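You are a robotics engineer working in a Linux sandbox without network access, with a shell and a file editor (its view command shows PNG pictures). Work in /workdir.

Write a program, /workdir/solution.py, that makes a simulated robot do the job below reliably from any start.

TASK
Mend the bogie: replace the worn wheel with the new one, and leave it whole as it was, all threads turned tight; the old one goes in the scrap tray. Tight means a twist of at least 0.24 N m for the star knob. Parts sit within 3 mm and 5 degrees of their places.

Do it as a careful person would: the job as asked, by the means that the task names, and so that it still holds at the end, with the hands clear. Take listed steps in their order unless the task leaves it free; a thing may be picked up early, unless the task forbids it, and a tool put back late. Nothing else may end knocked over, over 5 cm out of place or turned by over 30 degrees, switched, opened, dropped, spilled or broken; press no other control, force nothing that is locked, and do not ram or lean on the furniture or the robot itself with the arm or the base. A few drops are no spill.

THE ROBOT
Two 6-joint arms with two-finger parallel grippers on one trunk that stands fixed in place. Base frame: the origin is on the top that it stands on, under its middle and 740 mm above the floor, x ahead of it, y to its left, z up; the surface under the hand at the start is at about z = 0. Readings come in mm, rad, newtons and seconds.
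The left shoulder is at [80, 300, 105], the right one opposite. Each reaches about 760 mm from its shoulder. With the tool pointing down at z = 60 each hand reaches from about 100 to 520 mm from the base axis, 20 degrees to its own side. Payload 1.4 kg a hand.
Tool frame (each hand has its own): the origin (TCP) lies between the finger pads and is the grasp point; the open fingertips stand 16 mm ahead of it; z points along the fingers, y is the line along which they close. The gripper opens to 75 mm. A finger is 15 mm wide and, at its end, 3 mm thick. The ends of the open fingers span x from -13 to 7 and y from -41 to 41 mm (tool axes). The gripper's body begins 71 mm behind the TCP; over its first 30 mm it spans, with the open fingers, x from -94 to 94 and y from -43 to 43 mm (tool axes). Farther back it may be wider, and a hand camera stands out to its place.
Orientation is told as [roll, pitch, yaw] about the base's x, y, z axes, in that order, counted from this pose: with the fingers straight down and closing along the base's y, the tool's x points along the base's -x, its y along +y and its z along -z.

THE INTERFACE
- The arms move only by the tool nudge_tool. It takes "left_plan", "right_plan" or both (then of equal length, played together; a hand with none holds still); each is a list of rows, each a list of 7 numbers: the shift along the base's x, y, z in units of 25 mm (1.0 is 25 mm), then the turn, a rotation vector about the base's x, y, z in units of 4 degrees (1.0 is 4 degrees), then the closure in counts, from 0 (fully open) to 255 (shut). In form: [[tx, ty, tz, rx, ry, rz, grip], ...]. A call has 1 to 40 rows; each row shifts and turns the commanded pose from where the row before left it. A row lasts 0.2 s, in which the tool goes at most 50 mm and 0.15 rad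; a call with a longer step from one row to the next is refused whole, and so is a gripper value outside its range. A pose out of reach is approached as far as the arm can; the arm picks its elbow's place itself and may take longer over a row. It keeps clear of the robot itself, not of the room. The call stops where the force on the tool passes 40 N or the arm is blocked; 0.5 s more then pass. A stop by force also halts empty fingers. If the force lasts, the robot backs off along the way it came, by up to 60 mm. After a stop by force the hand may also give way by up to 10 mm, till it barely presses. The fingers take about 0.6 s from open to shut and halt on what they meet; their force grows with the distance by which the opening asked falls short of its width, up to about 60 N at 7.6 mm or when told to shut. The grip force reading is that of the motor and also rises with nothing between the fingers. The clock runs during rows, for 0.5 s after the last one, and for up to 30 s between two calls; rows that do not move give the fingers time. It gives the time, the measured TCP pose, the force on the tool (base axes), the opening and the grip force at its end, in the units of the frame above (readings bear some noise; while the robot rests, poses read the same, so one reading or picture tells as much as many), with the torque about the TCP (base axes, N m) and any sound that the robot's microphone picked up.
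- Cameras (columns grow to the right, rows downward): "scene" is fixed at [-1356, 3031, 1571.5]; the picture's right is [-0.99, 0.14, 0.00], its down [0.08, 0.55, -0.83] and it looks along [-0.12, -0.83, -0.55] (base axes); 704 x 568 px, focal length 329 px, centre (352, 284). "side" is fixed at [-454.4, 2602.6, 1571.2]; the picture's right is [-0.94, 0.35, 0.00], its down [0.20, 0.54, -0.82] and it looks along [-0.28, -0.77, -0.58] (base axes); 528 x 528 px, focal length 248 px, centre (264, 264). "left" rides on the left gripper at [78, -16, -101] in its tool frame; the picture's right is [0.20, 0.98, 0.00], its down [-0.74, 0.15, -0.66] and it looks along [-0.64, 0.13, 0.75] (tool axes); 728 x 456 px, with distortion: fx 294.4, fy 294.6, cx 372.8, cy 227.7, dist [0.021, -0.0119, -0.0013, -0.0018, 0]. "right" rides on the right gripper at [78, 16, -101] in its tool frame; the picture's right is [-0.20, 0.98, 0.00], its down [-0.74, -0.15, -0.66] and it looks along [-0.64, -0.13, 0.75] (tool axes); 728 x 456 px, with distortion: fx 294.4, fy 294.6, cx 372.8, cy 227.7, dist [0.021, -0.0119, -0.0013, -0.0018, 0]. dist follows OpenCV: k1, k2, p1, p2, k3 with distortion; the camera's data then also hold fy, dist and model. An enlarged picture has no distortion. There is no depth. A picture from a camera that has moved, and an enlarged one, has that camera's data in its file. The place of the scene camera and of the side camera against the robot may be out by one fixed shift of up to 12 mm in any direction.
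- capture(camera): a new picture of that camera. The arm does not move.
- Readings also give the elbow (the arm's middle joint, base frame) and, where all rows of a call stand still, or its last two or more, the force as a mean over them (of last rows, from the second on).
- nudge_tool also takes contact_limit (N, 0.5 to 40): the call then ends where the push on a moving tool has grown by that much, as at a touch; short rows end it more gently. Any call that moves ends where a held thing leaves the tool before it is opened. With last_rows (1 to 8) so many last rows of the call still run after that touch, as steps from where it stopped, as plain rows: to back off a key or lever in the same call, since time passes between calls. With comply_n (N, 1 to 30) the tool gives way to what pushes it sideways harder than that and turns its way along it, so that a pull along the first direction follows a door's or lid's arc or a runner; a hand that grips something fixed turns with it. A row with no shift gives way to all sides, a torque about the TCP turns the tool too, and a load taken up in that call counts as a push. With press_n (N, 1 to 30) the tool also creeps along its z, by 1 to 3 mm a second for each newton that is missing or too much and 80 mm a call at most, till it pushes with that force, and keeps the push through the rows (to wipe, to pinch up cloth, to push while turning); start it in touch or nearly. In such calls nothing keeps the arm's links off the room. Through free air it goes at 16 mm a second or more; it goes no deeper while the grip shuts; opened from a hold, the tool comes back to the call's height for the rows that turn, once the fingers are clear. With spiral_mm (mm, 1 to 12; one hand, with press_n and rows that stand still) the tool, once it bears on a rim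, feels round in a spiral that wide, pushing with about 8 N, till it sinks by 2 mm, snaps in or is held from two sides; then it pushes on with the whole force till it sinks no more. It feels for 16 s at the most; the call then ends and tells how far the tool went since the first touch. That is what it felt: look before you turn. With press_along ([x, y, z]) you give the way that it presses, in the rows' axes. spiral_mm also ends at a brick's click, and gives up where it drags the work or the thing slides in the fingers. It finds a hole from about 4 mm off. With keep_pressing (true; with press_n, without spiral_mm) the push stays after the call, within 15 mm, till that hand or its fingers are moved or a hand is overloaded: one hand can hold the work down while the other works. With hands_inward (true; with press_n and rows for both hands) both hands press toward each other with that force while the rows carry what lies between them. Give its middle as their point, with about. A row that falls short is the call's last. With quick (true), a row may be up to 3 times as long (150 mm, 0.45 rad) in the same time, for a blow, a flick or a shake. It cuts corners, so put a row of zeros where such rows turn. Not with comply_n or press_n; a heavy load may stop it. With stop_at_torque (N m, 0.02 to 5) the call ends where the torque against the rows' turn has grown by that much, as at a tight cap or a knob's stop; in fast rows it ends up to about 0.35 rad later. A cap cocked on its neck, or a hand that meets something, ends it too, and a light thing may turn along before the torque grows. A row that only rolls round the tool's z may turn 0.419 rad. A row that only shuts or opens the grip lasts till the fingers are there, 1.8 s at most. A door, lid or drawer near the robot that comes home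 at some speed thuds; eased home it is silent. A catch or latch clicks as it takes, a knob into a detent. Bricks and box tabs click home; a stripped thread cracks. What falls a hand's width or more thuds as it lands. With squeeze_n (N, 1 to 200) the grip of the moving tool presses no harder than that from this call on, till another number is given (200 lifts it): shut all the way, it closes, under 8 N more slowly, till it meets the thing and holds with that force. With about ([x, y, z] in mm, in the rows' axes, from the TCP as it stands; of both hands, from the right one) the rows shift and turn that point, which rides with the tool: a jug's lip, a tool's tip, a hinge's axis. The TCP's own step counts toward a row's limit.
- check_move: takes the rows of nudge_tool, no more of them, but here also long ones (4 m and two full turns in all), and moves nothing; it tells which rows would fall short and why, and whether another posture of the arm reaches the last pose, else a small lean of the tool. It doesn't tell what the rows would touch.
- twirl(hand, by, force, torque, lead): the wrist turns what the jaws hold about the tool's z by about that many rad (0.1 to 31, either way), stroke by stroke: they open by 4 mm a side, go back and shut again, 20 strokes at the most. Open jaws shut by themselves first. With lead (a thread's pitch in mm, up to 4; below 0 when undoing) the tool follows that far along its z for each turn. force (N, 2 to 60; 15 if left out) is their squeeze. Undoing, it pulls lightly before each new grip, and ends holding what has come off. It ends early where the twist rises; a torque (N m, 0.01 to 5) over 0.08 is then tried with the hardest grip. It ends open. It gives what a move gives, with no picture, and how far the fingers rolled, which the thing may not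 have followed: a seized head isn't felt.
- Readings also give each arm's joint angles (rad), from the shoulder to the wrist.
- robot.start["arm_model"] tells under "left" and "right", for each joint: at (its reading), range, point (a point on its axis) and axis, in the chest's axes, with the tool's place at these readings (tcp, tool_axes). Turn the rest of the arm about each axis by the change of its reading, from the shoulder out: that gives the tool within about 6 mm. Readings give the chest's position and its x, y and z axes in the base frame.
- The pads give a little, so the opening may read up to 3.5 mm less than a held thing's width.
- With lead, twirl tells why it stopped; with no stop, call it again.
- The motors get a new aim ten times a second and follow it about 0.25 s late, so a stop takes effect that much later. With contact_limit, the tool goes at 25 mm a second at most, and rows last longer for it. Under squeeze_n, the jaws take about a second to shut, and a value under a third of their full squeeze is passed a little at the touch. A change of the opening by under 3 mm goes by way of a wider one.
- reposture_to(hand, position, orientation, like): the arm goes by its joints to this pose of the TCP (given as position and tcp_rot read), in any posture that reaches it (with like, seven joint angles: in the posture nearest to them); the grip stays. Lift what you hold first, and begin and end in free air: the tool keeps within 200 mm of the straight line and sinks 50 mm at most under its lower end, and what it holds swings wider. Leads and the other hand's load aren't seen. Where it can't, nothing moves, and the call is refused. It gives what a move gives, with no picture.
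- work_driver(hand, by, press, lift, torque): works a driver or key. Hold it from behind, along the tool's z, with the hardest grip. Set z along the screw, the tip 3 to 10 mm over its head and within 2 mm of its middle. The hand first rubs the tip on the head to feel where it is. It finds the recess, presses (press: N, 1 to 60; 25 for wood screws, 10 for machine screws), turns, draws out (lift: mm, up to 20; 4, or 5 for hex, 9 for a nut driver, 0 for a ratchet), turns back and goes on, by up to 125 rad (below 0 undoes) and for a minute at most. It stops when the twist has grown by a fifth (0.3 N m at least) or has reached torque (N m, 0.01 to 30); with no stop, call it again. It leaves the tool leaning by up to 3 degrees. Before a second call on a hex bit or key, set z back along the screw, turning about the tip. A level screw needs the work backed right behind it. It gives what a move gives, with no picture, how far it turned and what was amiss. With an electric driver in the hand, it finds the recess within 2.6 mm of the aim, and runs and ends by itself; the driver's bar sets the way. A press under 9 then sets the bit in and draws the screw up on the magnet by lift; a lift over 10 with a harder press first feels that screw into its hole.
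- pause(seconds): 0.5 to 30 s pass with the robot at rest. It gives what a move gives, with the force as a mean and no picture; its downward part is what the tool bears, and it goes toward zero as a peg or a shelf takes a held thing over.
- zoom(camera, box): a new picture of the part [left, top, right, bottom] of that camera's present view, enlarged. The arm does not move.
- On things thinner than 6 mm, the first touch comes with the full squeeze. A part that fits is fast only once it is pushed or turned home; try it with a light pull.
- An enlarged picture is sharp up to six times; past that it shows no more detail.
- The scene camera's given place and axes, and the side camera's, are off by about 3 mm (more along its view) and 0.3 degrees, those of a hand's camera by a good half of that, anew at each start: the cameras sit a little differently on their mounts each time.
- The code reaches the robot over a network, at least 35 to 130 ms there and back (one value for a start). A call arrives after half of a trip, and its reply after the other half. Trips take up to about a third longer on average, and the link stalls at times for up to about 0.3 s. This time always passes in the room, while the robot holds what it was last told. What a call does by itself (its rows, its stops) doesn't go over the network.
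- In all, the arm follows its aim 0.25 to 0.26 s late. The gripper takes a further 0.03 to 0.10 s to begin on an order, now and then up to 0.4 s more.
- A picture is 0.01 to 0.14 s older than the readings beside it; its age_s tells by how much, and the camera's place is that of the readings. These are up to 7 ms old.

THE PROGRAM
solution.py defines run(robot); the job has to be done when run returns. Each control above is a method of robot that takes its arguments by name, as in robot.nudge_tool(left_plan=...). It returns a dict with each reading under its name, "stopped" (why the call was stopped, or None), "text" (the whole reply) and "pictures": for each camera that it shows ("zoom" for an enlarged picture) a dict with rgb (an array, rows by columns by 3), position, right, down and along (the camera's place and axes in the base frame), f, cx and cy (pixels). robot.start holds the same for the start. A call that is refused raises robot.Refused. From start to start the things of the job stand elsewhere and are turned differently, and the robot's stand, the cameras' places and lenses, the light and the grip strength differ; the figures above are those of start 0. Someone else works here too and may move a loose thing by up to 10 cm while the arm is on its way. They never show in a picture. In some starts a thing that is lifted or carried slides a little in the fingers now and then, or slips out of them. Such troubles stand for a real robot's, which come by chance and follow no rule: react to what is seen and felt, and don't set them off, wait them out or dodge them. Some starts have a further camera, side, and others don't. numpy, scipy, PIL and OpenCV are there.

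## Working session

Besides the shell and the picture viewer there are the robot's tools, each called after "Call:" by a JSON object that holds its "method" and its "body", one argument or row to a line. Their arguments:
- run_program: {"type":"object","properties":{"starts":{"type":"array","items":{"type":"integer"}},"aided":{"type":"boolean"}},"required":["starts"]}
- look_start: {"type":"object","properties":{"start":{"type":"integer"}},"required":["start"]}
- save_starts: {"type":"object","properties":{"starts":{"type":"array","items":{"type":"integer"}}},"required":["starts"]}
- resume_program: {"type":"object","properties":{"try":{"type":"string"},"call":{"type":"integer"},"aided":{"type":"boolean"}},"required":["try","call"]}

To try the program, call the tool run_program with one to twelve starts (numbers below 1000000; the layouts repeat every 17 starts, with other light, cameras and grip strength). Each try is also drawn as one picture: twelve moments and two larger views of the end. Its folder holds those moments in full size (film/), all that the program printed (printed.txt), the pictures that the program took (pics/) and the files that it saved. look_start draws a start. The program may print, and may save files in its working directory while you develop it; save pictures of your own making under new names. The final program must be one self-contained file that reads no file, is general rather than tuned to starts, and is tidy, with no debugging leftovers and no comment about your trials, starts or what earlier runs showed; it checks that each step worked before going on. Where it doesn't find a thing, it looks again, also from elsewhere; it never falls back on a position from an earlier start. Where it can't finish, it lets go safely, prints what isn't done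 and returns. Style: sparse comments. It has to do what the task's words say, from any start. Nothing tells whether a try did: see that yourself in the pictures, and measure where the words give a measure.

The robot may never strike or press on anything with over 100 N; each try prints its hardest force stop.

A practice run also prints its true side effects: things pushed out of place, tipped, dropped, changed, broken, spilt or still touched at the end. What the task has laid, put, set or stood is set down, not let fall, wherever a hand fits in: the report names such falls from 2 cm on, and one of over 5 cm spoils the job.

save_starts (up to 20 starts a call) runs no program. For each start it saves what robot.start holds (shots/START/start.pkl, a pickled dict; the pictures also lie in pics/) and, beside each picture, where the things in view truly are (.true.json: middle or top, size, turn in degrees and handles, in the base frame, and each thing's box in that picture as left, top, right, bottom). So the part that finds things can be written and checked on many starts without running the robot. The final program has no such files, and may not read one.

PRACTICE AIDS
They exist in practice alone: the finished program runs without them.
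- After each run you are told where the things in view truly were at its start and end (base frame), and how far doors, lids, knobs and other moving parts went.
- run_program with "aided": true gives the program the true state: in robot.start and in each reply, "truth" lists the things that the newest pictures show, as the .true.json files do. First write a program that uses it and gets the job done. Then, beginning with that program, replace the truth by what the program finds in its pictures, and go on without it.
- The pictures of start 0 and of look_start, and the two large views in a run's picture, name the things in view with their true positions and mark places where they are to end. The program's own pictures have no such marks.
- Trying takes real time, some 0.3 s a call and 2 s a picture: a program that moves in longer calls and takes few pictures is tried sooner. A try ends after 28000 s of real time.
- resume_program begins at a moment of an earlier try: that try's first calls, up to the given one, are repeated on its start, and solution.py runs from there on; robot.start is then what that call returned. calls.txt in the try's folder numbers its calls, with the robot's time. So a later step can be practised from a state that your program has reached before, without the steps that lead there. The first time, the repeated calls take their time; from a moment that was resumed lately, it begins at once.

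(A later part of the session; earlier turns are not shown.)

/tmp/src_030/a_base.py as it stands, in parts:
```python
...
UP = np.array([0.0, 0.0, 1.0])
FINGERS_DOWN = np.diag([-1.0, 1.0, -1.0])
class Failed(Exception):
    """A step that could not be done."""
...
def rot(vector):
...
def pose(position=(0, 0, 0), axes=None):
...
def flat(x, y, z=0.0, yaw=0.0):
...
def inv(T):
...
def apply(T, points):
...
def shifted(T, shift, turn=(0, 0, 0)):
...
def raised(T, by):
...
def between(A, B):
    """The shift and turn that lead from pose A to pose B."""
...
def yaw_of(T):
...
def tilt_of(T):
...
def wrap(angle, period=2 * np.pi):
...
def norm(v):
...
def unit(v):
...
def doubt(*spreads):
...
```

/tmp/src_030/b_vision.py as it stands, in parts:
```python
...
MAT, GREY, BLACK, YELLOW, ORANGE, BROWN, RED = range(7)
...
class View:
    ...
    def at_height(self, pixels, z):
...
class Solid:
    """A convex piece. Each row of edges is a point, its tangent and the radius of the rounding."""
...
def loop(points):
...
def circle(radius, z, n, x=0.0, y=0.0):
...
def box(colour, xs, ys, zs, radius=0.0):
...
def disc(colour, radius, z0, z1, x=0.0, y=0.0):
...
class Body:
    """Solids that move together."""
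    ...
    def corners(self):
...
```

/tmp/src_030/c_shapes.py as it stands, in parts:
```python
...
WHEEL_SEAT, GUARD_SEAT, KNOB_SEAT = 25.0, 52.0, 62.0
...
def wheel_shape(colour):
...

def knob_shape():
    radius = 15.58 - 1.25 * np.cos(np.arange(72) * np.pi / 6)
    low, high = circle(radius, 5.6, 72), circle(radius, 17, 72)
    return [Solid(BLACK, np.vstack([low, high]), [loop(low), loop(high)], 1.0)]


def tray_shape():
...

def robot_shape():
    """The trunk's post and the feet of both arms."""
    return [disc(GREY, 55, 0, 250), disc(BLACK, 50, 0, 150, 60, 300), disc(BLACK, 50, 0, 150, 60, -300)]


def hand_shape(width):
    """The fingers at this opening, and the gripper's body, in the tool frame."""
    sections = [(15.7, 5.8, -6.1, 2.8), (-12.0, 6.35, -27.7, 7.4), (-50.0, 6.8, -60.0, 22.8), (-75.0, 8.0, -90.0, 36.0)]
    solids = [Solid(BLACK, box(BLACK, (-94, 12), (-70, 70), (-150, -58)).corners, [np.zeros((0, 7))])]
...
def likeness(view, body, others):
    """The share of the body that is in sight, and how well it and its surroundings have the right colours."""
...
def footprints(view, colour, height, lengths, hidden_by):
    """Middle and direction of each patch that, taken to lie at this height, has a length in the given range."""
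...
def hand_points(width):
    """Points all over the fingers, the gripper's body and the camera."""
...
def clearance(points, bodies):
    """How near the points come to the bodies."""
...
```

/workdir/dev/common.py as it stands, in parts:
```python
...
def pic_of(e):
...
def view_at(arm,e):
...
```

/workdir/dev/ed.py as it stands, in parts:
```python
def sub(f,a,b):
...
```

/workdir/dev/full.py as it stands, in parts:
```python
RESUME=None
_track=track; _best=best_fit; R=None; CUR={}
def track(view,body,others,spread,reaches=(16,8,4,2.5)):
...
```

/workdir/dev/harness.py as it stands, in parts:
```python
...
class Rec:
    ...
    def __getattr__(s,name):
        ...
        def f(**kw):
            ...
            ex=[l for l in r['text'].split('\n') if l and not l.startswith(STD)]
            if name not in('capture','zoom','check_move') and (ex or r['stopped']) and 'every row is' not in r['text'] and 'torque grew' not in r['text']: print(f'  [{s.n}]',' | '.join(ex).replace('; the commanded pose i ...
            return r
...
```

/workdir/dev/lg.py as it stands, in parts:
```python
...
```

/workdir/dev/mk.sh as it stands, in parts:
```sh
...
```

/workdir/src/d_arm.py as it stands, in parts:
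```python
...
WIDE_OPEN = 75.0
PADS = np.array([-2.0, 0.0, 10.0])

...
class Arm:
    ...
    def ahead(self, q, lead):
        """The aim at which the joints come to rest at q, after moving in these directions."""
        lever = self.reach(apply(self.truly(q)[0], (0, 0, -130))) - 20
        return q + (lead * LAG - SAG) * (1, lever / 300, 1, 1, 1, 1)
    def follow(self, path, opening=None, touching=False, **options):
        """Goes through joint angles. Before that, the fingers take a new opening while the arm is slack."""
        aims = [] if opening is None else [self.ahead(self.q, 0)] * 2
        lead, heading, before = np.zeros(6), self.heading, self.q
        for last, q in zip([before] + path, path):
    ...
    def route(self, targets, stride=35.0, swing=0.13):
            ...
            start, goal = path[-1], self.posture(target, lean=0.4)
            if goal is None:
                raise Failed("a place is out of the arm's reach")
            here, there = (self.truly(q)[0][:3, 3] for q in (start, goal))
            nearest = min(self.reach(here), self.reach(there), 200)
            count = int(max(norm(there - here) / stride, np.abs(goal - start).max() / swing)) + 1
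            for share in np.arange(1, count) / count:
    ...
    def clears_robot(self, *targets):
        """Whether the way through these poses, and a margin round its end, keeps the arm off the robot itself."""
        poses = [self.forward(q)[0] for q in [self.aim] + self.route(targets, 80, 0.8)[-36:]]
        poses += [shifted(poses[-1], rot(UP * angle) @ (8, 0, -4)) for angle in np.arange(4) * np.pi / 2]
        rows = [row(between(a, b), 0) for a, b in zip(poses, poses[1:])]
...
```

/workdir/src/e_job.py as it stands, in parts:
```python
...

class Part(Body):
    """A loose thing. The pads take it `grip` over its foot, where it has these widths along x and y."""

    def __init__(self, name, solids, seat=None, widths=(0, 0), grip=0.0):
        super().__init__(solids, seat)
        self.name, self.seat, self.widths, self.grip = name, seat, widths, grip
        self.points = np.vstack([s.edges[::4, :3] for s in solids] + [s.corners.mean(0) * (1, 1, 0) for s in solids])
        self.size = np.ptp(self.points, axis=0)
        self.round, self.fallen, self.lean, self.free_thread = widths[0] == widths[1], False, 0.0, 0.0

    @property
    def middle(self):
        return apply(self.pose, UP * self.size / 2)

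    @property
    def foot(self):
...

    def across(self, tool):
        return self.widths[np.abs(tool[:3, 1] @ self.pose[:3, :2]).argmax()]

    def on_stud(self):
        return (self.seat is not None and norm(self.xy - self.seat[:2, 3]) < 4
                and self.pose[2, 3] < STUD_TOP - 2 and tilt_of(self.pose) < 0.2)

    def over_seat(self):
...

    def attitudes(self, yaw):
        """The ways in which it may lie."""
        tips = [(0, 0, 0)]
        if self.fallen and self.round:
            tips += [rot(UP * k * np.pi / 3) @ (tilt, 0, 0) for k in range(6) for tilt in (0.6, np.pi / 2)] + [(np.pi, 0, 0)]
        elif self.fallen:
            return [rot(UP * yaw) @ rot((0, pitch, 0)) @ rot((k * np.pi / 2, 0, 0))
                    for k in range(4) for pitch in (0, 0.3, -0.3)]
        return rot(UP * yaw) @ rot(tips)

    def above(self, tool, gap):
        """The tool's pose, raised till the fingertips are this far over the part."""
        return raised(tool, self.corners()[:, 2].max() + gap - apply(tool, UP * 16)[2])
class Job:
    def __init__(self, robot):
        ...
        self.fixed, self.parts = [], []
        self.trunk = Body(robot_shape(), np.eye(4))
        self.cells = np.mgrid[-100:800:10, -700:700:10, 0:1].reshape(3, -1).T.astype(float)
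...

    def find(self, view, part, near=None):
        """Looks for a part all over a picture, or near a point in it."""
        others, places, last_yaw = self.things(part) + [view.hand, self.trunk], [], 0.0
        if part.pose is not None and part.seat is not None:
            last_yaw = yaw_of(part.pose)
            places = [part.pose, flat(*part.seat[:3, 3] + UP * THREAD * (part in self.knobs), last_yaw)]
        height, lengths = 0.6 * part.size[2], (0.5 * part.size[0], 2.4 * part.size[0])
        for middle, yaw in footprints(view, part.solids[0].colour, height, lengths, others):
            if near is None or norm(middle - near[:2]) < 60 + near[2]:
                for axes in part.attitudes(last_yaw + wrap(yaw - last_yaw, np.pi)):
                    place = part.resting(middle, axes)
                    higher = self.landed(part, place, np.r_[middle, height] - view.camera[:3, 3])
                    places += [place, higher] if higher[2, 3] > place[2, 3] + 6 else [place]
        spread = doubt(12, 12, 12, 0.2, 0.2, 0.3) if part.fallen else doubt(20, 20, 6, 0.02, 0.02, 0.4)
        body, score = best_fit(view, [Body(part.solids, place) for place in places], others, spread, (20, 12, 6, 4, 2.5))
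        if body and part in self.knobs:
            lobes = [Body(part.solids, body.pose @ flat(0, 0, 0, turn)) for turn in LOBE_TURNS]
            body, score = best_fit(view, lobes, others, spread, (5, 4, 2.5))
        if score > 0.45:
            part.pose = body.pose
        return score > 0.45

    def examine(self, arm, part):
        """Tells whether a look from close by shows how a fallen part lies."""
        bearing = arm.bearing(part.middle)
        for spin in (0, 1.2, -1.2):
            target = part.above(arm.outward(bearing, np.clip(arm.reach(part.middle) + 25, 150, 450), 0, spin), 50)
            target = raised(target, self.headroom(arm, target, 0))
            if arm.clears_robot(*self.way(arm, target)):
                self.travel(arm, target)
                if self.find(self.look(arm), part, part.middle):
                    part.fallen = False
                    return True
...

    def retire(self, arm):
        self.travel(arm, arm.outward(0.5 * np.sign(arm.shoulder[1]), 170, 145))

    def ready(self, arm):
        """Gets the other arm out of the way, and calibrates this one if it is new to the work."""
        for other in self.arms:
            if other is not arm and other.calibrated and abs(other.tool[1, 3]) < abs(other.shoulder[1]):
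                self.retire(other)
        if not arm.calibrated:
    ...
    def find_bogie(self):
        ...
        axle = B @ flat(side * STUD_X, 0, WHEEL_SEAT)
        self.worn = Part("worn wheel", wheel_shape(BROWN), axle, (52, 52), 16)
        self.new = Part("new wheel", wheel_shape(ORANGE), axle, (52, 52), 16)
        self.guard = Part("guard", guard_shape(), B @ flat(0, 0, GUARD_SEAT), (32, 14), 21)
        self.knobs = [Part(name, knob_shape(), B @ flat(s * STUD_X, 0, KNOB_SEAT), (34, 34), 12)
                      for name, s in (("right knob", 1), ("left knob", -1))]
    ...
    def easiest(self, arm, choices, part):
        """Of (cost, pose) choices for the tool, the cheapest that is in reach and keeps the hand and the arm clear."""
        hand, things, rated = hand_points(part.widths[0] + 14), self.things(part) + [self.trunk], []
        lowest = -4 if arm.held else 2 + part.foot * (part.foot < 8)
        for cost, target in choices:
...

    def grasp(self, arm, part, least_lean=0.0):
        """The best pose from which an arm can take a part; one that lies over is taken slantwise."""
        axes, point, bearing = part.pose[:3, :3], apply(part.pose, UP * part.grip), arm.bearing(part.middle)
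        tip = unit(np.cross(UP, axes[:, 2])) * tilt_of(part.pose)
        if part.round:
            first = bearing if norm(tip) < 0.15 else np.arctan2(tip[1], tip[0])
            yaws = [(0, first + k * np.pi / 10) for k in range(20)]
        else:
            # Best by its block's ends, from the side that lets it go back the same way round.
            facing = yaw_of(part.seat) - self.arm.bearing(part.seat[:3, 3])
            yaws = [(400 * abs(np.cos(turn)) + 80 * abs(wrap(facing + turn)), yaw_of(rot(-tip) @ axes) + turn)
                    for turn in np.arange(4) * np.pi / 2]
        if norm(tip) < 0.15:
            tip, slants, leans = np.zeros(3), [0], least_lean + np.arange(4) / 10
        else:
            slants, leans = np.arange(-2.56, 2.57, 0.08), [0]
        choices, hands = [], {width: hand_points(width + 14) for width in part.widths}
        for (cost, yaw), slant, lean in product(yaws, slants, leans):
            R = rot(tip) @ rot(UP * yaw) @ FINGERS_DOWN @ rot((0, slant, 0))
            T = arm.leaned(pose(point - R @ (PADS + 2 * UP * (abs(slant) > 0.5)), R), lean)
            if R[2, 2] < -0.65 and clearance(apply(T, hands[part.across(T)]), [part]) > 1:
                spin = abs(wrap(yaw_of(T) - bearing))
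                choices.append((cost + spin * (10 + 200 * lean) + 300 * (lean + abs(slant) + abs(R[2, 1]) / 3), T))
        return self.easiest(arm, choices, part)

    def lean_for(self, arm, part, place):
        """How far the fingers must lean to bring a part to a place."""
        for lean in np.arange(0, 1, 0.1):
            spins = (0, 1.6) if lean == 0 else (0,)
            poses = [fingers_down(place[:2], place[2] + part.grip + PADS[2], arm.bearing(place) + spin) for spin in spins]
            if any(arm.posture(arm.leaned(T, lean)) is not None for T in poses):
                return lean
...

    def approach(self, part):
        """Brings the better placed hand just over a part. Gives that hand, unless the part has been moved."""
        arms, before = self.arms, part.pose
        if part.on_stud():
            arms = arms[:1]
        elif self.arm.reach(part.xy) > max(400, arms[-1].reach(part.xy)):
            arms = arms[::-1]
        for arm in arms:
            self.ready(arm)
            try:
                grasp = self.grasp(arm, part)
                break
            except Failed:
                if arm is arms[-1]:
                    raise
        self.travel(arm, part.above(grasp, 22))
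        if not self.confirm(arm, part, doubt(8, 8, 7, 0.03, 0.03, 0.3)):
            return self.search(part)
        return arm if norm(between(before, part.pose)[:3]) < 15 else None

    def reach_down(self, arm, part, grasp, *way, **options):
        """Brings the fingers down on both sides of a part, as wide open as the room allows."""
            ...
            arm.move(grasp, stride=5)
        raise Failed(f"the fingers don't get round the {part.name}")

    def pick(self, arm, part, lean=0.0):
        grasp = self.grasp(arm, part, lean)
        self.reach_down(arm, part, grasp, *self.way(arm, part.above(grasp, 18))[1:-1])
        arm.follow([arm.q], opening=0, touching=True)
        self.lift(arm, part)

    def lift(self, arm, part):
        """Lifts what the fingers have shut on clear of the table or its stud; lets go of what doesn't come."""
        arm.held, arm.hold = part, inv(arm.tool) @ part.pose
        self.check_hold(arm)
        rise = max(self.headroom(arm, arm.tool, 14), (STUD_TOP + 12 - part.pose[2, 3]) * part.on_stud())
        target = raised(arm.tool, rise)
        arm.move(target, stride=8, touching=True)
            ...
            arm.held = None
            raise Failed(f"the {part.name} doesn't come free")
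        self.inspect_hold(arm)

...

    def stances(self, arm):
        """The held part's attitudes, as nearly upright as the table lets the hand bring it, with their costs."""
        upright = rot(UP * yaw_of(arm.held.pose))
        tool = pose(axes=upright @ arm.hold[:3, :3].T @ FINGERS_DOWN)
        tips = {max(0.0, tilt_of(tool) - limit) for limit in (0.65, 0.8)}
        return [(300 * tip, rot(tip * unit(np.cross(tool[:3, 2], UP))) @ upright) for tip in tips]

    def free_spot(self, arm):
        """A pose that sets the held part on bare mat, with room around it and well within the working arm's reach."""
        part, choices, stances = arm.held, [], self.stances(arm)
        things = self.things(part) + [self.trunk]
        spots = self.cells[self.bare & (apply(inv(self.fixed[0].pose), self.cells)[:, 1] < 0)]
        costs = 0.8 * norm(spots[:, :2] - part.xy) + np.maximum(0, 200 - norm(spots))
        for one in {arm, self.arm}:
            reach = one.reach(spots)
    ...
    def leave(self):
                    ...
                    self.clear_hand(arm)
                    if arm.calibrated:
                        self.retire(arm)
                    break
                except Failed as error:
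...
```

```bash
cd /workdir && ls runs/031_start58/s*.pkl runs/031_start54/s*.pkl runs/031_start47/s*.pkl | tr '\n' ' '; awk '$1>=180' runs/031_start47/trace.txt | grep -v look | cut -c1-190 | tail -22; OMP_NUM_THREADS=1 python3 dev/lg.py 031_start47 225 240 | grep -v check_move | cut -c1-200; awk '$1>=200' runs/031_start54/trace.txt | grep -v look | cut -c1-190| head -20;  OMP_NUM_THREADS=1 python3 dev/lg.py 031_start54 232 243 | grep -v check_move | cut -c1-200; OMP_NUM_THREADS=1 python3 dev/sh.py 031_start58 2 728 100 103
```

```text
runs/031_start47/s034.pkl runs/031_start47/s064.pkl runs/031_start47/s084.pkl runs/031_start47/s118.pkl runs/031_start47/s132.pkl runs/031_start47/s148.pkl runs/031_start47/s160.pkl runs/031_start47/s182.pkl runs/031_start54/s018.pkl runs/031_start54/s051.pkl runs/031_start54/s079.pkl runs/031_start54/s108.pkl runs/031_start54/s120.pkl runs/031_start54/s157.pkl runs/031_start54/s173.pkl runs/031_start54/s217.pkl runs/031_start54/s238.pkl runs/031_start58/s016.pkl runs/031_start58/s046.pkl runs/031_start58/s077.pkl runs/031_start58/s089.pkl 182 PRINT DROPPED new wheel 182 [168.  11.  77.] 0.0
182 PRINT Trying again: the new wheel isn't in the fingers.
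184   find new wheel True (0.88, 1.0, 44) [169.5  18.2  28. ] yaw -54.5 tilt 179.1 [([158.0, 18.0, 13.0], -119.0, 0)] 80
187   find new wheel True (0.82, 1.0, 44) [171.1  16.6  27.8] yaw 166.9 tilt 179.4 [([158.0, 18.0, 13.0], -119.0, 0)] 88
190   confirm new wheel True (0.84, 0.99, 1) [172.4  16.2  26.5] yaw 166.9 tilt 179.0 [([158.0, 18.0, 13.0], -119.0, 0)]
195   confirm new wheel True (0.89, 0.98, 1) [174.2  11.6  50.8] yaw 166.7 tilt 179.0 [([159.0, 12.0, 33.0], -119.0, 1)]
198   confirm new wheel True (0.64, 0.89, 1) [130.6  34.   39.9] yaw -77.7 tilt 104.0 [([124.0, 29.0, 35.0], -13.0, 77)]
201   confirm new wheel False (0.24, 0.38, 1) [132.   29.4  31.8] yaw -76.2 tilt 102.7 [([123.0, 30.0, 26.0], 37.0, 90)]
204   find new wheel True (0.73, 0.81, 16) [144.6  17.1  29. ] yaw -120.7 tilt 89.6 [([123.0, 30.0, 26.0], 37.0, 90)] 96
207   confirm new wheel True (0.76, 0.94, 1) [145.8  14.4  28.5] yaw -29.1 tilt 90.8 [([123.0, 30.0, 26.0], 37.0, 90)]
212   confirm new wheel True (0.74, 0.91, 1) [146.   16.9  35.9] yaw -54.1 tilt 89.8 [([123.0, 33.0, 34.0], 34.0, 90)]
238   confirm new wheel True (0.68, 0.91, 1) [-69.  111.8   9.8] yaw 36.5 tilt 1.2 [([-75.0, 127.0, 17.0], 134.0, 2)]
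239 PRINT Trying again: a place is out of the arm's reach.
239 PRINT Trying again: a place is out of the arm's reach.
239 PRINT Trying again: a place is out of the arm's reach.
239 PRINT FAILED a place is out of the arm's reach 239
239 PRINT real 720 cpu 103
239 PRINT While clearing the left hand: a place is out of the arm's reach.
239 PRINT While clearing the left hand: a place is out of the arm's reach.
239 PRINT While clearing the left hand: a place is out of the arm's reach.
236 nudge_tool 40 {'quick': False} 508.1 [-42.8, 138.3, 68.7] [2.85, -0.033, 2.381, 1.093, 2.206, -0.855] [0.2, 0.0, -0.1] 0.06 49.8 
237 nudge_tool 7 {'quick': False} 510.1 [-58.8, 143.2, 36.1] [2.967, 0.101, 2.459, 0.955, 2.246, -1.031] [-0.3, -1.2, 1.6] 0.12 49.8 
238 zoom
239 nudge_tool 4 {} 511.8 [-60.4, 142.0, 34.9] [2.983, 0.119, 2.473, 0.925, 2.285, -1.005] [2.7, 4.0, 18.4] -0.55 49.8 
200   confirm new wheel True (0.87, 0.94, 1) [319.9 103.5  78.6] yaw -29.3 tilt 0.8 [([311.0, 102.0, 92.0], -26.0, 1)]
202   confirm new wheel True (0.89, 0.96, 1) [317.6 103.5  78.8] yaw -30.9 tilt 0.4 [([309.0, 102.0, 92.0], -26.0, 1)]
202   line_up 2 [ 0.  -0.1  2.3 -0.3 -0.3 -3.5]
203   eased 5 [-1.2  0.1 -7.8  0.6  1.5 -3.4] [-0.9  0.6  0.1]
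205   confirm new wheel True (0.88, 0.98, 1) [319.1 103.9  53.2] yaw -27.7 tilt 0.4 [([311.0, 102.0, 67.0], -22.0, 0)]
211   confirm new wheel True (0.87, 0.96, 1) [318.3 103.7  53.4] yaw -27.6 tilt 0.4 [([310.0, 102.0, 67.0], -22.0, 0)]
213   confirm new wheel True (0.87, 0.96, 1) [317.9 103.1  53.5] yaw -27.7 tilt 0.6 [([310.0, 102.0, 67.0], -22.0, 0)]
213   line_up 8 [ 0.3 -0.5  1.5  0.1  0.6 -0.2]
214   eased 11 [-0.9  0.3 -7.1  1.   1.9 -0.2] [-1.8  1.7 -0.7]
217   confirm new wheel True (0.83, 0.93, 1) [317.1 103.5  24.9] yaw -27.0 tilt 0.2 [([309.0, 102.0, 38.0], -22.0, 0)]
217 STEP fit the guard
220   confirm guard True (0.92, 0.99, 1) [154.4  58.2   0.8] yaw -111.4 tilt 0.2 [([145.0, 66.0, 13.0], -115.0, 0)]
225   confirm guard True (0.92, 1.0, 1) [154.7  57.8  13.1] yaw -111.2 tilt 0.2 [([145.0, 66.0, 26.0], -115.0, 1)]
229   confirm guard True (0.94, 0.99, 1) [316.  150.6  81.2] yaw -86.9 tilt 0.6 [([310.0, 149.0, 95.0], -90.0, 0)]
232   confirm guard True (0.9, 0.95, 1) [315.5 150.4  81. ] yaw -86.5 tilt 1.5 [([309.0, 150.0, 95.0], -90.0, 0)]
234   confirm guard True (0.93, 0.99, 1) [315.4 151.2  81.1] yaw -87.2 tilt 0.8 [([309.0, 150.0, 95.0], -91.0, 0)]
234   line_up 5 [ 0.3 -0.3  4.6  0.6 -0.5 -0.2]
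235   eased 8 [-0.6 -0.1 -6.7  1.6  1.7 -0.3] [-0.4 -0.4 -0.2]
238   confirm guard True (0.91, 0.98, 1) [314.9 151.9  52. ] yaw -87.3 tilt 0.3 [([309.0, 151.0, 65.0], -90.0, 0)]
238 STEP fit the left knob
232 zoom
233 nudge_tool 1 {} 528.1 [307.7, 150.7, 114.2] [0.445, 0.229, 1.621, 1.316, 1.531, 0.515] [0.6, -0.1, -0.6] 0.1 31.2 
234 zoom
235 nudge_tool 1 {} 529.5 [308.2, 150.0, 103.1] [0.445, 0.271, 1.621, 1.314, 1.531, 0.515] [-0.4, -0.4, -0.2] -0.01 31.2 
236 nudge_tool 6 {} 531.3 [308.1, 151.8, 85.5] [0.431, 0.234, 1.73, 1.197, 1.513, 0.508] [4.0, -3.0, 4.1] 0.06 31.2 
237 nudge_tool 5 {} 533.0 [308.1, 151.5, 115.2] [0.433, 0.229, 1.618, 1.319, 1.515, 0.51] [-0.1, 0.0, -2.3] -0.01 46.2 
238 zoom
239 nudge_tool 19 {'quick': True} 538.3 [210.2, 365.4, 145.4] [-0.466, -0.213, 1.943, 1.447, 1.532, 0.058] [-0.1, -1.4, -1.9] 0.05 46.2 
241 nudge_tool 37 {'quick': True} 547.1 [254.7, 187.9, 52.5] [1.272, 1.052, 0.539, 1.419, 1.566, -1.489] [-1.0, -1.0, 0.5] -0.07 66.0 
242 zoom
```

View /workdir/pics/a.png

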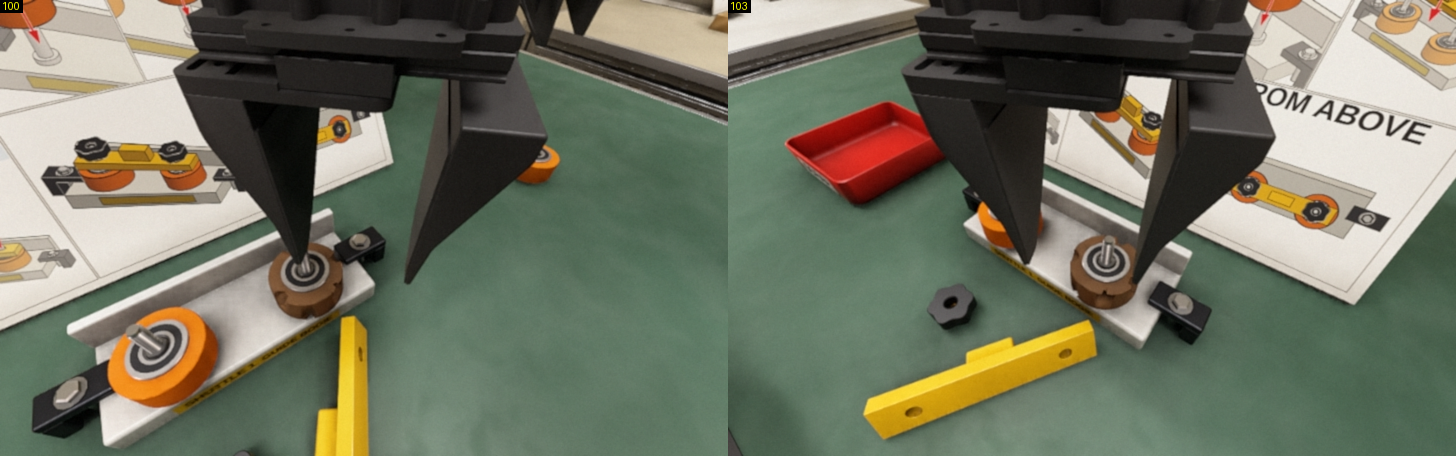

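```bash
cd /workdir && cat > dev/t34.py <<'E'
from common import *
job=state('030_start30',171); arm=job.arm
L={e[0]:e for e in log('030_start30')}
for n,pts in ((213,[(260,372),(190,452),(178,322)]),(281,[(280,805-456),(270,905-456),(165,782-456)])):
    arm.note(L[n-1][3]); v=view_at(arm,L[n])
    px=np.array([727,455])-np.array(pts)
    print(apply(inv(arm.base),v.at_height(px,1)))
L={e[0]:e for e in log('028_start2')}
ims=[pic_of(L[171])['rgb'][::-1,::-1].copy()]
L={e[0]:e for e in log('030_start30')}
ims+=[cv2.resize(pic_of(L[217])['rgb'][::-1,::-1].copy(),None,fx=1,fy=1)]
montage(ims,'pics/a.png',2,728,['a','b'])
E
OMP_NUM_THREADS=1 python3 dev/t34.py
```

```text
[[103.44 207.35   0.96]
 [ 53.75 211.44   0.96]
 [ 99.14 276.14   0.96]]
[[132.07 217.64   0.96]
 [ 78.29 203.2    0.96]
 [129.23 300.09   0.96]]Traceback (most recent call last):
  File "/workdir/dev/t34.py", line 9, in <module>
    ims=[pic_of(L[171])['rgb'][::-1,::-1].copy()]
                ~^^^^^
KeyError: 171
```

View /workdir/pics/a.png

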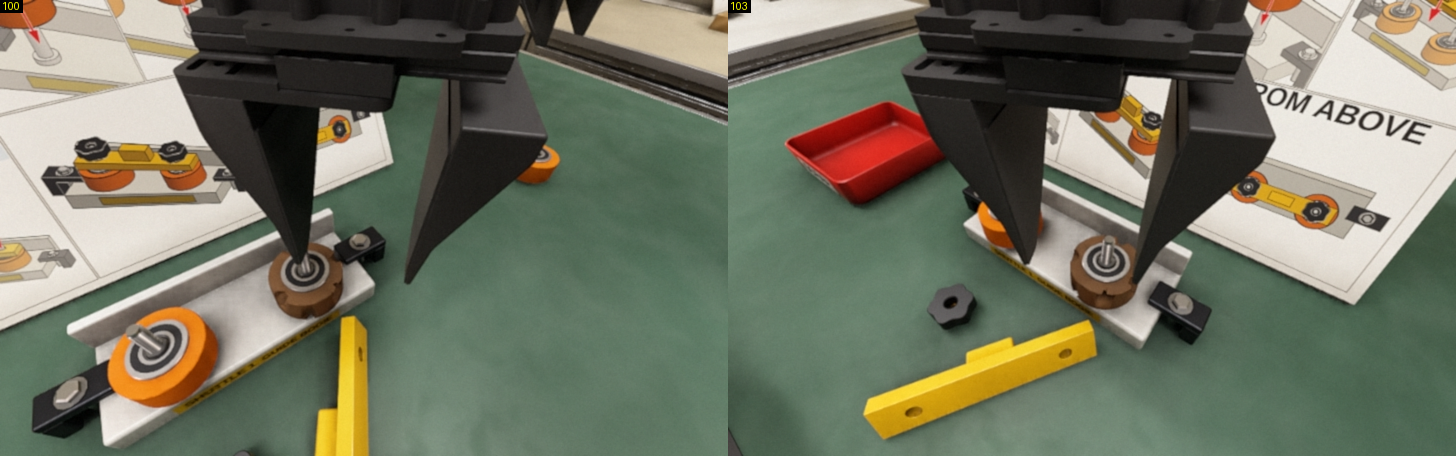

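```bash
cd /workdir && python3 - <<'E'
import sys; sys.path.insert(0,'dev')
from ed import *
# ---- shapes
meth(S,'knob_shape','''
def knob_shape():
    radius = 15.58 - 1.25 * np.cos(np.arange(72) * np.pi / 6)
    low, high = circle(radius, 5.6, 72), circle(radius, 17, 72)
    return [Solid(BLACK, np.vstack([low, high]), [loop(low), loop(high)], 1.0), disc(YELLOW, 8, 0, 5.6)]
''')
meth(S,'robot_shape','''
def robot_shape():
    """The trunk's post, and the feet of both arms on their plates."""
    solids = [disc(GREY, 55, 0, 250)]
    for y in (300, -300):
        solids += [disc(BLACK, 50, 0, 150, 60, y), box(BLACK, (30, 135), (y - 105, y + 105), (0, 2))]
    return solids
''')
meth(S,'best_fit','''
def best_fit(view, guesses, others, spread, reaches, possible=lambda place: True):
    """The guess that fits the picture best once it is tracked, and its score."""
    best, best_score = None, 0.0
    for body in guesses:
        if likeness(view, body, others)[2] < 0.25:
            continue
        share = track(view, body, others, spread, reaches)
        seen, colours, mat = likeness(view, body, others)
        score = share * colours * min(1.0, seen / 0.8) * min(1.0, mat / 0.5)
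        if score > best_score and possible(body.pose):
            best, best_score = body, score
    return best, best_score
''')
# ---- arm
meth(D,'solve','''
    def solve(self, target, q, model=None, lever=200):
        """Joint angles for a pose, and how far they fall short of it, with a rad counted as lever mm."""
        weights = np.array([1, 1, 1, lever, lever, lever])
        for _ in range(20):
            T, J = (model or self.truly)(q)
            miss, J = between(T, target) * weights, J * weights[:, None]
            if norm(miss) < 0.05:
                break
            if not model:
                J = J * np.where(J.T @ miss > 0, q < self.limits[1], q > self.limits[0])
            step = np.linalg.solve(J.T @ J + 25 * np.eye(6), J.T @ miss)
            q = q + step * 0.5 / max(np.abs(step).max(), 0.5)
            q = q if model else np.clip(q, *self.limits)
        return q, norm(miss)
''')
sub(D,"""            if goal is None:
                raise Failed("a place is out of the arm's reach")
""","""            if goal is None:
                goal, miss = self.solve(target, start, lever=40)
                if miss > 30:
                    raise Failed("a place is out of the arm's reach")
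""")
sub(D,'''        """Goes through joint angles. Before that, the fingers take a new opening while the arm is slack."""
        aims = [] if opening is None else [self.ahead(self.q, 0)] * 2
''','''        """Sets the fingers, then goes through joint angles. The arm is slackened before the fingers open."""
        aims = [] if opening is None else [self.ahead(self.q, 0) if opening else self.aim] * 2
''')
sub(D,'''        poses = [self.forward(q)[0] for q in [self.aim] + self.route(targets, 80, 0.8)[-36:]]
''','''        forearm = np.linspace(self.shoulder, apply(targets[-1], WRIST)[:2], 20)
        if norm(forearm - self.base[:2, 3]).min() < 100:
            return False
        poses = [self.forward(q)[0] for q in [self.aim] + self.route(targets, 80, 0.8)[-36:]]
''')
sub(D,"PADS = np.array([-2.0, 0.0, 10.0])","PADS, WRIST = np.array([[-2.0, 0.0, 10.0], [0.0, 0.0, -130.0]])")
sub(D,"apply(self.truly(q)[0], (0, 0, -130))","apply(self.truly(q)[0], WRIST)")
# ---- job
s=open('/workdir/'+J).read(); a=s.index('class Part(Body)'); b=s.index('    @property\n    def middle')
s=s[:a]+'''class Part(Body):
    """A loose thing. A grip is the pads' height over its foot, the axis they close along, and the width there.

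    The first grip is the one for working with it, the others are for picking it up after a fall."""

    def __init__(self, name, solids, seat=None, grips=((0, 0, 0),), two_faced=False):
        super().__init__(solids, seat)
        self.name, self.seat, self.grips, self.two_faced = name, seat, grips, two_faced
        self.grip, _, self.width = grips[0]
        self.points = np.vstack([s.edges[::4, :3] for s in solids] + [s.corners.mean(0) * (1, 1, 0) for s in solids])
        self.size = np.ptp(self.points, axis=0)
        self.round = self.size[0] < 2 * self.size[1]
        self.fallen, self.missed, self.lean, self.free_thread = False, [], 0.0, 0.0

'''+s[b:]
open('/workdir/'+J,'w').write(s)
sub(J,'''    @property
    def foot(self):
        return apply(self.pose, self.points)[:, 2].min()
''','''    def foot(self, place):
        return apply(place, self.points)[:, 2].min()
''')
sub(J,"lowest = -4 if arm.held else 2 + part.foot * (part.foot < 8)","foot = part.foot(part.pose)\n        lowest = -4 if arm.held else 2 + foot * (foot < 8)")
meth(J,'across','''
    def across(self, tool):
        """The width between the pads, with the tool at this pose."""
        local = inv(self.pose) @ tool
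        return min((norm(apply(local, PADS) - UP * height) - 100 * abs(local[axis, 1]), width)
                   for height, axis, width in self.grips)[1]
''')
meth(J,'attitudes','''
    def attitudes(self, yaw):
        """The ways in which it may lie."""
        if not self.fallen:
            tips = [np.eye(3)]
        elif self.round:
            tips = rot([rot(UP * k * np.pi / 3) @ (tilt, 0, 0) for k in range(6) for tilt in (0.6, np.pi / 2)]
                       + [(0, 0, 0), (np.pi, 0, 0)])
        else:
            tips = [rot((0, pitch, 0)) @ rot((k * np.pi / 2, 0, 0)) for k in range(4) for pitch in (0, 0.3, -0.3)]
        return rot(UP * yaw) @ tips
''')
meth(J,'find','''
    def find(self, view, part, near=None):
        """Looks for a part all over a picture, or near a point in it."""
        def supported(place):
            return -14 < part.foot(place) < 10 or -5 < clearance(apply(place, part.points), self.things(part)) < 6

        others, places, last_yaw = self.things(part) + [view.hand, self.trunk], [], 0.0
        if part.pose is not None and part.seat is not None:
            last_yaw = yaw_of(part.pose)
            places = [part.pose, flat(*part.seat[:3, 3] + UP * THREAD * (part in self.knobs), last_yaw)]
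        height, lengths = 0.6 * part.size[2], (0.5 * part.size[0], 2.4 * part.size[0])
        for middle, yaw in footprints(view, part.solids[0].colour, height, lengths, others):
            if near is None or norm(middle - near[:2]) < 60 + near[2]:
                for axes in part.attitudes(last_yaw + wrap(yaw - last_yaw, np.pi)):
                    place = part.resting(middle, axes)
                    higher = self.landed(part, place, np.r_[middle, height] - view.camera[:3, 3])
                    places += [place, higher] if higher[2, 3] > place[2, 3] + 6 else [place]
        spread = doubt(12, 12, 12, 0.2, 0.2, 0.3) if part.fallen else doubt(20, 20, 6, 0.02, 0.02, 0.4)
        guesses = [Body(part.solids, place) for place in places]
        body, score = best_fit(view, guesses, others, spread, (20, 12, 6, 4, 2.5), supported)
        if body and part in self.knobs:
            sides = [np.eye(4), pose(UP * 22.6, FINGERS_DOWN)][:1 + part.fallen]
            guesses = [Body(part.solids, body.pose @ side @ flat(0, 0, 0, turn)) for side in sides for turn in LOBE_TURNS]
            body, score = best_fit(view, guesses, others, spread, (5, 4, 2.5), supported)
        if score < 0.45:
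            return False
        sight = body.pose[:3, 3] - view.camera[:3, 3]
        part.pose = shifted(body.pose, sight / sight[2] * max(0, -part.foot(body.pose)))
        if part.two_faced and part.pose[2, 2] < 0:
            part.pose = part.pose @ pose(UP * part.size, FINGERS_DOWN)
        return True
''')
sub(J,'wheel_shape(BROWN), axle, (52, 52), 16)','wheel_shape(BROWN), axle, [(16, 0, 52)], two_faced=True)')
sub(J,'wheel_shape(ORANGE), axle, (52, 52), 16)','wheel_shape(ORANGE), axle, [(16, 0, 52)], two_faced=True)')
sub(J,'B @ flat(0, 0, GUARD_SEAT), (32, 14), 21)','B @ flat(0, 0, GUARD_SEAT),\n                          [(21, 0, 32), (21, 1, 14), (7, 1, 26), (13, 2, 26)])')
sub(J,'KNOB_SEAT), (34, 34), 12)','KNOB_SEAT), [(12, 0, 34), (7, 0, 34)])')
meth(J,'retire','''
    def retire(self, arm):
        rest = arm.outward(0.5 * np.sign(arm.shoulder[1]), 170, 145)
        if arm.calibrated and norm(between(arm.tool, rest)[:3]) > 25:
            self.travel(arm, rest)
''')
sub(J,"            if other is not arm and other.calibrated and abs(other.tool[1, 3]) < abs(other.shoulder[1]):\n","            if other is not arm:\n")
sub(J,"""                    if arm.calibrated:
                        self.retire(arm)
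""","""                    self.retire(arm)
""")
meth(J,'grasp','''
    def grasp(self, arm, part, least_lean=0.0):
        """The best pose from which an arm can take a part: as square to it as the table and its neighbours allow."""
        upright, bearing, choices = tilt_of(part.pose) < 0.15, arm.bearing(part.middle), []
        axes = rot(UP * yaw_of(part.pose)) if upright else part.pose[:3, :3]
        if part.round:
            level = rot(UP * bearing)[:, 1] if abs(axes[2, 2]) > 0.99 else unit(np.cross(UP, axes[:, 2]))
            axes = np.c_[level, np.cross(axes[:, 2], level), axes[:, 2]]
        tilts = [(slant, 0) for slant in np.arange(-8, 9) / 10] + [(0, least_lean + k / 10) for k in range(4 * upright)]
        for rank, (height, axis, width) in enumerate(part.grips):
            hand = hand_points(width + 14)
            for turn, (slant, lean) in product(np.arange(0, 20, 1 if part.round else 10) * np.pi / 10, tilts):
                y = rot(axes[:, axis - 1] * turn) @ axes[:, axis]
                if abs(y[2]) > 0.6:
                    continue
                z = unit(y * y[2] - UP)
                R = np.c_[np.cross(y, z), y, z] @ rot((0, slant, 0))
                T = arm.leaned(pose(apply(part.pose, UP * height) - R @ (PADS + 2 * UP * (abs(slant) > 0.5)), R), lean)
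                if R[2, 2] < -0.65 and clearance(apply(T, hand), [part]) > 1:
                    skew = np.arccos(np.clip(-T[:3, 2] @ axes[:, 2], -1, 1))
                    cost = 400 * (rank > 0) + 300 * abs(skew - least_lean) + 100 * abs(y[2]) + 100 * (lean < least_lean)
                    cost += abs(wrap(yaw_of(T) - bearing)) * (10 + 200 * lean)
                    cost += 150 * sum(norm(between(T, missed)[3:]) < 0.35 for missed in part.missed)
                    if axis:
                        cost += 900 * abs(T[:3, 2] @ axes[:, 0])
                    elif not part.round:
                        # From the side that lets it go back the same way round.
                        cost += 80 * abs(wrap(yaw_of(part.seat) + turn - np.pi / 2 - self.arm.bearing(part.seat[:3, 3])))
                    choices.append((cost, T))
        return self.easiest(arm, choices, part)
''')
meth(J,'approach','''
    def approach(self, part):
        """Brings the better placed hand just over a part. Gives that hand, unless the part has been moved."""
        before = part.pose
        arms = [arm for arm in self.arms if arm is self.arm or arm.reach(part.xy) < 430 and not part.on_stud()]
        if self.arm.reach(part.xy) > max(400, self.arms[-1].reach(part.xy)) and not part.on_stud():
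            arms = self.arms[::-1]
        for arm in arms:
            try:
                self.make_room(arm)
                grasp = self.grasp(arm, part)
                break
            except Failed:
                if arm is arms[-1]:
                    raise
        self.ready(arm)
        self.travel(arm, part.above(grasp, 22))
        if not self.confirm(arm, part, doubt(8, 8, 7, 0.03, 0.03, 0.3)):
            return self.search(part)
        return arm if norm(between(before, part.pose)[:3]) < 15 else None
''')
meth(J,'ready','''
    def make_room(self, arm):
        for other in self.arms:
            if other is not arm:
                self.retire(other)

    def ready(self, arm):
        """Gets the other arm out of the way, and calibrates this one if it is new to the work."""
        self.make_room(arm)
        if not arm.calibrated:
            self.unfold(arm)
            self.calibrate(arm)
''')
sub(J,'''        raise Failed(f"the fingers don't get round the {part.name}")''','''        part.missed.append(grasp)
        raise Failed(f"the fingers don't get round the {part.name}")''')
meth(J,'pick','''
    def pick(self, arm, part, lean=0.0):
        grasp = self.grasp(arm, part, lean)
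        self.reach_down(arm, part, grasp, *self.way(arm, part.above(grasp, 18))[1:-1])
        arm.follow([arm.q], opening=0, touching=True)
        if not self.lift(arm, part) and tilt_of(part.pose) > 0.15:
            arm.move(grasp, stride=5, touching=True)
            self.release(arm)
            part.fallen, part.missed = True, part.missed + [grasp]
            raise Failed(f"the {part.name} has turned in the fingers")
        part.missed = []
''')
sub(J,'''            raise Failed(f"the {part.name} doesn't come free")
        self.inspect_hold(arm)''','''            raise Failed(f"the {part.name} doesn't come free")
        return self.inspect_hold(arm)''')
meth(J,'stances','''
    def stances(self, arm):
        """The held part's attitudes, as nearly upright as the table lets the hand bring it, with their costs."""
        def cost(axes):
            return 300 * tilt_of(axes) + 900 * abs(axes[2, 0]) * (not arm.held.round)

        held, found = FINGERS_DOWN @ arm.hold[:3, :3], []
        for limit in (0.65, 0.8):
            if tilt_of(held) < limit + 0.04:
                return found + [(0, rot(UP * yaw_of(arm.held.pose)))]
            best = min(rot(circle(limit, 0, 72)) @ held, key=cost)
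            found.append((cost(best), best))
        return found
''')
s=open('/workdir/'+J).read().replace('.widths[0]','.width'); open('/workdir/'+J,'w').write(s)
E
grep -n "widths" src/*.py; dev/mk.sh dev/full.py dev/drop.py
cat > dev/t35.py <<'E'
from common import *
Arm.clears_robot=lambda s,*a: True
def tl(T,arm): return f'{T[:3,3].round(1)} spin {np.degrees(wrap(yaw_of(T)-arm.bearing(T[:3,3]))):.0f} z {T[:3,2].round(2)}'
def test(job,part,P,lean=0,n=3):
    arm=job.arm; arm.held=None; part.pose=P; part.missed=[]; q=arm.q
    for k in range(n):
        t=time.time(); print(' ',part.name,pz(part.pose),'tilt',round(np.degrees(tilt_of(part.pose))))
        try: g=job.grasp(arm,part,lean)
        except Failed as e: print('    ',e); break
        arm.held,arm.hold=part,inv(g)@part.pose; arm.q=arm.posture(raised(g,14),0.3); part.pose=arm.tool@arm.hold; arm.width=part.across(g)
        sl=tilt_of(FINGERS_DOWN@arm.hold[:3,:3])
        print('     grasp',tl(g,arm),'width',part.across(arm.tool),'slant',round(sl,2),round(time.time()-t,1))
        if abs(sl-lean)<.25 and part.across(arm.tool)==part.width: break
        try: T=job.free_spot(arm)
        except Failed as e: print('    ',e); break
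        P=T@arm.hold; print('     put',tl(T,arm),'tilt',round(np.degrees(tilt_of(P))),round(time.time()-t,1)); tilt=tilt_of(P)
        new=0 if tilt<1.0 else np.pi/2 if tilt<1.7 or part.round else 1.94
        part.pose=part.resting(P[:3,3],rot(unit(np.cross(UP,P[:3,2]))*(new-tilt))@P[:3,:3]); arm.held=None; arm.q=q
    arm.held=None; arm.q=q
def up(job):
    job.trunk.solids=robot_shape()
    for p in job.parts:
        g={'wheel':[(16,0,52)],'guard':[(21,0,32),(21,1,14),(7,1,26),(13,2,26)],'knob':[(12,0,34),(7,0,34)],'tray':[(0,0,0)]}[p.name.split()[-1]]
        P,f=p.pose,p.fallen; p.__init__(p.name,knob_shape() if 'knob' in p.name else p.solids,p.seat,g,'wheel' in p.name); p.pose,p.fallen=P,f
    return job
if __name__=='__main__':
    job=up(state('031_start58',89)); g=job.guard
    test(job,g,g.resting(np.array([210,133.]),rot(UP*np.radians(-36.8))@rot((-1.92,0,0))))
    test(job,g,flat(190,30,0,-1.6)); test(job,g,flat(190,30,0,1.6))
    job=up(state('031_start53',188)); g=job.guard; test(job,g,g.resting(np.array([376,162.]),rot(UP*np.radians(146))@rot((3.1,0,0))),n=4)
    job=up(state('031_start54',238)); k=job.knobs[1]; test(job,k,k.pose); test(job,k,k.resting(np.array([220,150.]),rot((3.12,0,0))),n=4)
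    job=up(state('031_start54',157)); w=job.new; test(job,w,w.resting(np.array([160,120.]),rot((1.57,0,0))))
    job=up(state('030_start36',[int(f[-7:-4]) for f in sorted(glob.glob('runs/030_start36/s*.pkl'))][3])); test(job,job.worn,job.worn.pose,0.6)
E
OMP_NUM_THREADS=1 python3 dev/t35.py
```

```text
  guard [203.1  123.78  15.64] rot [-105.68   35.15  -24.61] tilt 110
     the left hand can't get to where the guard is or has to go
  guard [190.  30.   0.] rot [ -0.    -0.   -91.67] tilt 0
     grasp [188.   30.1  31. ] spin 64 z [ 0.  0. -1.] width 32 slant 0.0 0.2
  guard [190.  30.   0.] rot [ 0.    0.   91.67] tilt 0
     grasp [192.   30.1  31. ] spin -113 z [ 0.  0. -1.] width 32 slant 0.0 0.2
  guard [375.72 161.58  24.7 ] rot [ 52.41 171.43   3.57] tilt 178
     grasp [374.  162.6  27.7] spin -11 z [ 0.02  0.03 -1.  ] width 26 slant 3.14 0.1
     put [293.  226.3  25.2] spin -103 z [ 0.52 -0.3  -0.8 ] tilt 143 3.4
  guard [283.69 229.42  15.73] rot [99.44 57.41 39.34] tilt 111
     the left hand can't get to where the guard is or has to go
  left knob [266.5  182.29  -1.83] rot [-0.38  0.11  3.51] tilt 0
     grasp [267.4 182.8  20.3] spin -126 z [ 0.09  0.05 -1.  ] width 34 slant 0.1 0.8
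  left knob [220.   150.18  17.34] rot [178.76   0.     0.  ] tilt 179
     grasp [212.3 145.   18.2] spin 74 z [ 0.54  0.35 -0.76] width 34 slant 2.43 0.5
     put [212.5 145.6  26.5] spin -109 z [ 0.62  0.36 -0.7 ] tilt 93 2.9
  left knob [205.44 141.26  16.1 ] rot [ 1.94 93.95 50.  ] tilt 90
     grasp [219.9 149.9  25.1] spin -110 z [-0.25 -0.15 -0.96] width 34 slant 1.27 0.2
     put [216.4 147.9  22.7] spin -110 z [ 0.62  0.36 -0.7 ] tilt 27 2.6
  left knob [216.66 148.07   0.  ] rot [-0.   -0.   63.33] tilt 0
     grasp [216.2 150.   22. ] spin -36 z [ 0.  0. -1.] width 34 slant 0.0 0.7
  new wheel [160.   133.05  25.94] rot [89.95  0.    0.  ] tilt 90
     grasp [160.  110.8  36.4] spin -32 z [ 0.    0.64 -0.76] width 52 slant 0.87 0.2
     put [211.5  -5.1  24.1] spin 31 z [ 0.62 -0.36 -0.7 ] tilt 4 3.3
  new wheel [219.21  -9.54   0.  ] rot [-0. -0. 60.] tilt 0
     grasp [218.2  -7.8  26. ] spin 0 z [ 0.  0. -1.] width 52 slant 0.0 0.7
  worn wheel [353.69  90.66  25.  ] rot [  -0.     -0.   -179.85] tilt 0
     grasp [347.7  94.9  48.1] spin 0 z [ 0.46 -0.33 -0.83] width 52 slant 0.6 0.7
```

```bash
cd /workdir && python3 - <<'E'
import sys; sys.path.insert(0,'dev')
from ed import *
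sub(J,"""                T = arm.leaned(pose(apply(part.pose, UP * height) - R @ (PADS + 2 * UP * (abs(slant) > 0.5)), R), lean)
""","""                T = arm.leaned(pose(apply(part.pose, UP * height) - R @ PADS, R), lean)
                T = raised(T, np.clip(part.ground + 3 - apply(T, hand)[:, 2].min(), 0, 7))
""")
sub(J,"foot = part.foot(part.pose)\n        lowest = -4 if arm.held else 2 + foot * (foot < 8)","lowest = -4 if arm.held else part.ground + 2")
sub(J,'''    def across(self, tool):''','''    @property
    def ground(self):
        """The table's height, as told by the part if it lies there."""
        foot = self.foot(self.pose)
        return foot if foot < 8 else 0.0

    def across(self, tool):''')
E
OMP_NUM_THREADS=1 python3 dev/t35.py
```

```text
  guard [203.1  123.78  15.64] rot [-105.68   35.15  -24.61] tilt 110
     the left hand can't get to where the guard is or has to go
  guard [190.  30.   0.] rot [ -0.    -0.   -91.67] tilt 0
     grasp [188.   30.1  31. ] spin 64 z [ 0.  0. -1.] width 32 slant 0.0 0.2
  guard [190.  30.   0.] rot [ 0.    0.   91.67] tilt 0
     grasp [192.   30.1  31. ] spin -113 z [ 0.  0. -1.] width 32 slant 0.0 0.2
  guard [375.72 161.58  24.7 ] rot [ 52.41 171.43   3.57] tilt 178
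     grasp [374.  162.6  27.7] spin -11 z [ 0.02  0.03 -1.  ] width 26 slant 3.14 0.1
     put [293.  226.3  25.2] spin -103 z [ 0.52 -0.3  -0.8 ] tilt 143 3.1
  guard [283.69 229.42  15.73] rot [99.44 57.41 39.34] tilt 111
     grasp [302.4 218.6  20. ] spin -12 z [-0.34  0.19 -0.92] width 32 slant 1.54 0.1
     put [306.2 252.2  30.5] spin -20 z [ 0.62 -0.36 -0.7 ] tilt 42 2.5
  guard [302.85 254.13   0.  ] rot [-0. -0. 60.] tilt 0
     grasp [301.1 255.1  31. ] spin -20 z [ 0.  0. -1.] width 32 slant 0.0 0.3
  left knob [266.5  182.29  -1.83] rot [-0.38  0.11  3.51] tilt 0
     grasp [267.4 182.8  20.3] spin -126 z [ 0.09  0.05 -1.  ] width 34 slant 0.1 1.5
  left knob [220.   150.18  17.34] rot [178.76   0.     0.  ] tilt 179
     grasp [211.7 147.7  17.9] spin 56 z [ 0.69  0.19 -0.7 ] width 34 slant 2.34 1.1
     put [211.9 145.4  24.6] spin -109 z [ 0.62  0.36 -0.7 ] tilt 88 3.3
  left knob [205.43 141.26  16.15] rot [-12.59  91.16  36.11] tilt 90
     grasp [219.9 149.9  25.1] spin -110 z [-0.25 -0.15 -0.96] width 34 slant 1.27 0.4
     put [216.4 147.9  22.6] spin -110 z [ 0.62  0.36 -0.7 ] tilt 27 2.7
  left knob [216.66 148.07   0.  ] rot [ 0.   -0.   45.24] tilt 0
     grasp [216.2 150.   22. ] spin -36 z [ 0.  0. -1.] width 34 slant 0.0 1.3
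  new wheel [160.   133.05  25.94] rot [89.95  0.    0.  ] tilt 90
     grasp [160.  112.1  34.9] spin -32 z [ 0.    0.64 -0.76] width 52 slant 0.87 0.4
     put [212.8  -5.8  22.7] spin 31 z [ 0.62 -0.36 -0.7 ] tilt 4 3.6
  new wheel [219.21  -9.54   0.  ] rot [-0. -0. 60.] tilt 0
     grasp [218.2  -7.8  26. ] spin 0 z [ 0.  0. -1.] width 52 slant 0.0 0.7
  worn wheel [353.69  90.66  25.  ] rot [  -0.     -0.   -179.85] tilt 0
     grasp [347.7  94.9  48.1] spin 0 z [ 0.46 -0.33 -0.83] width 52 slant 0.6 0.7
```

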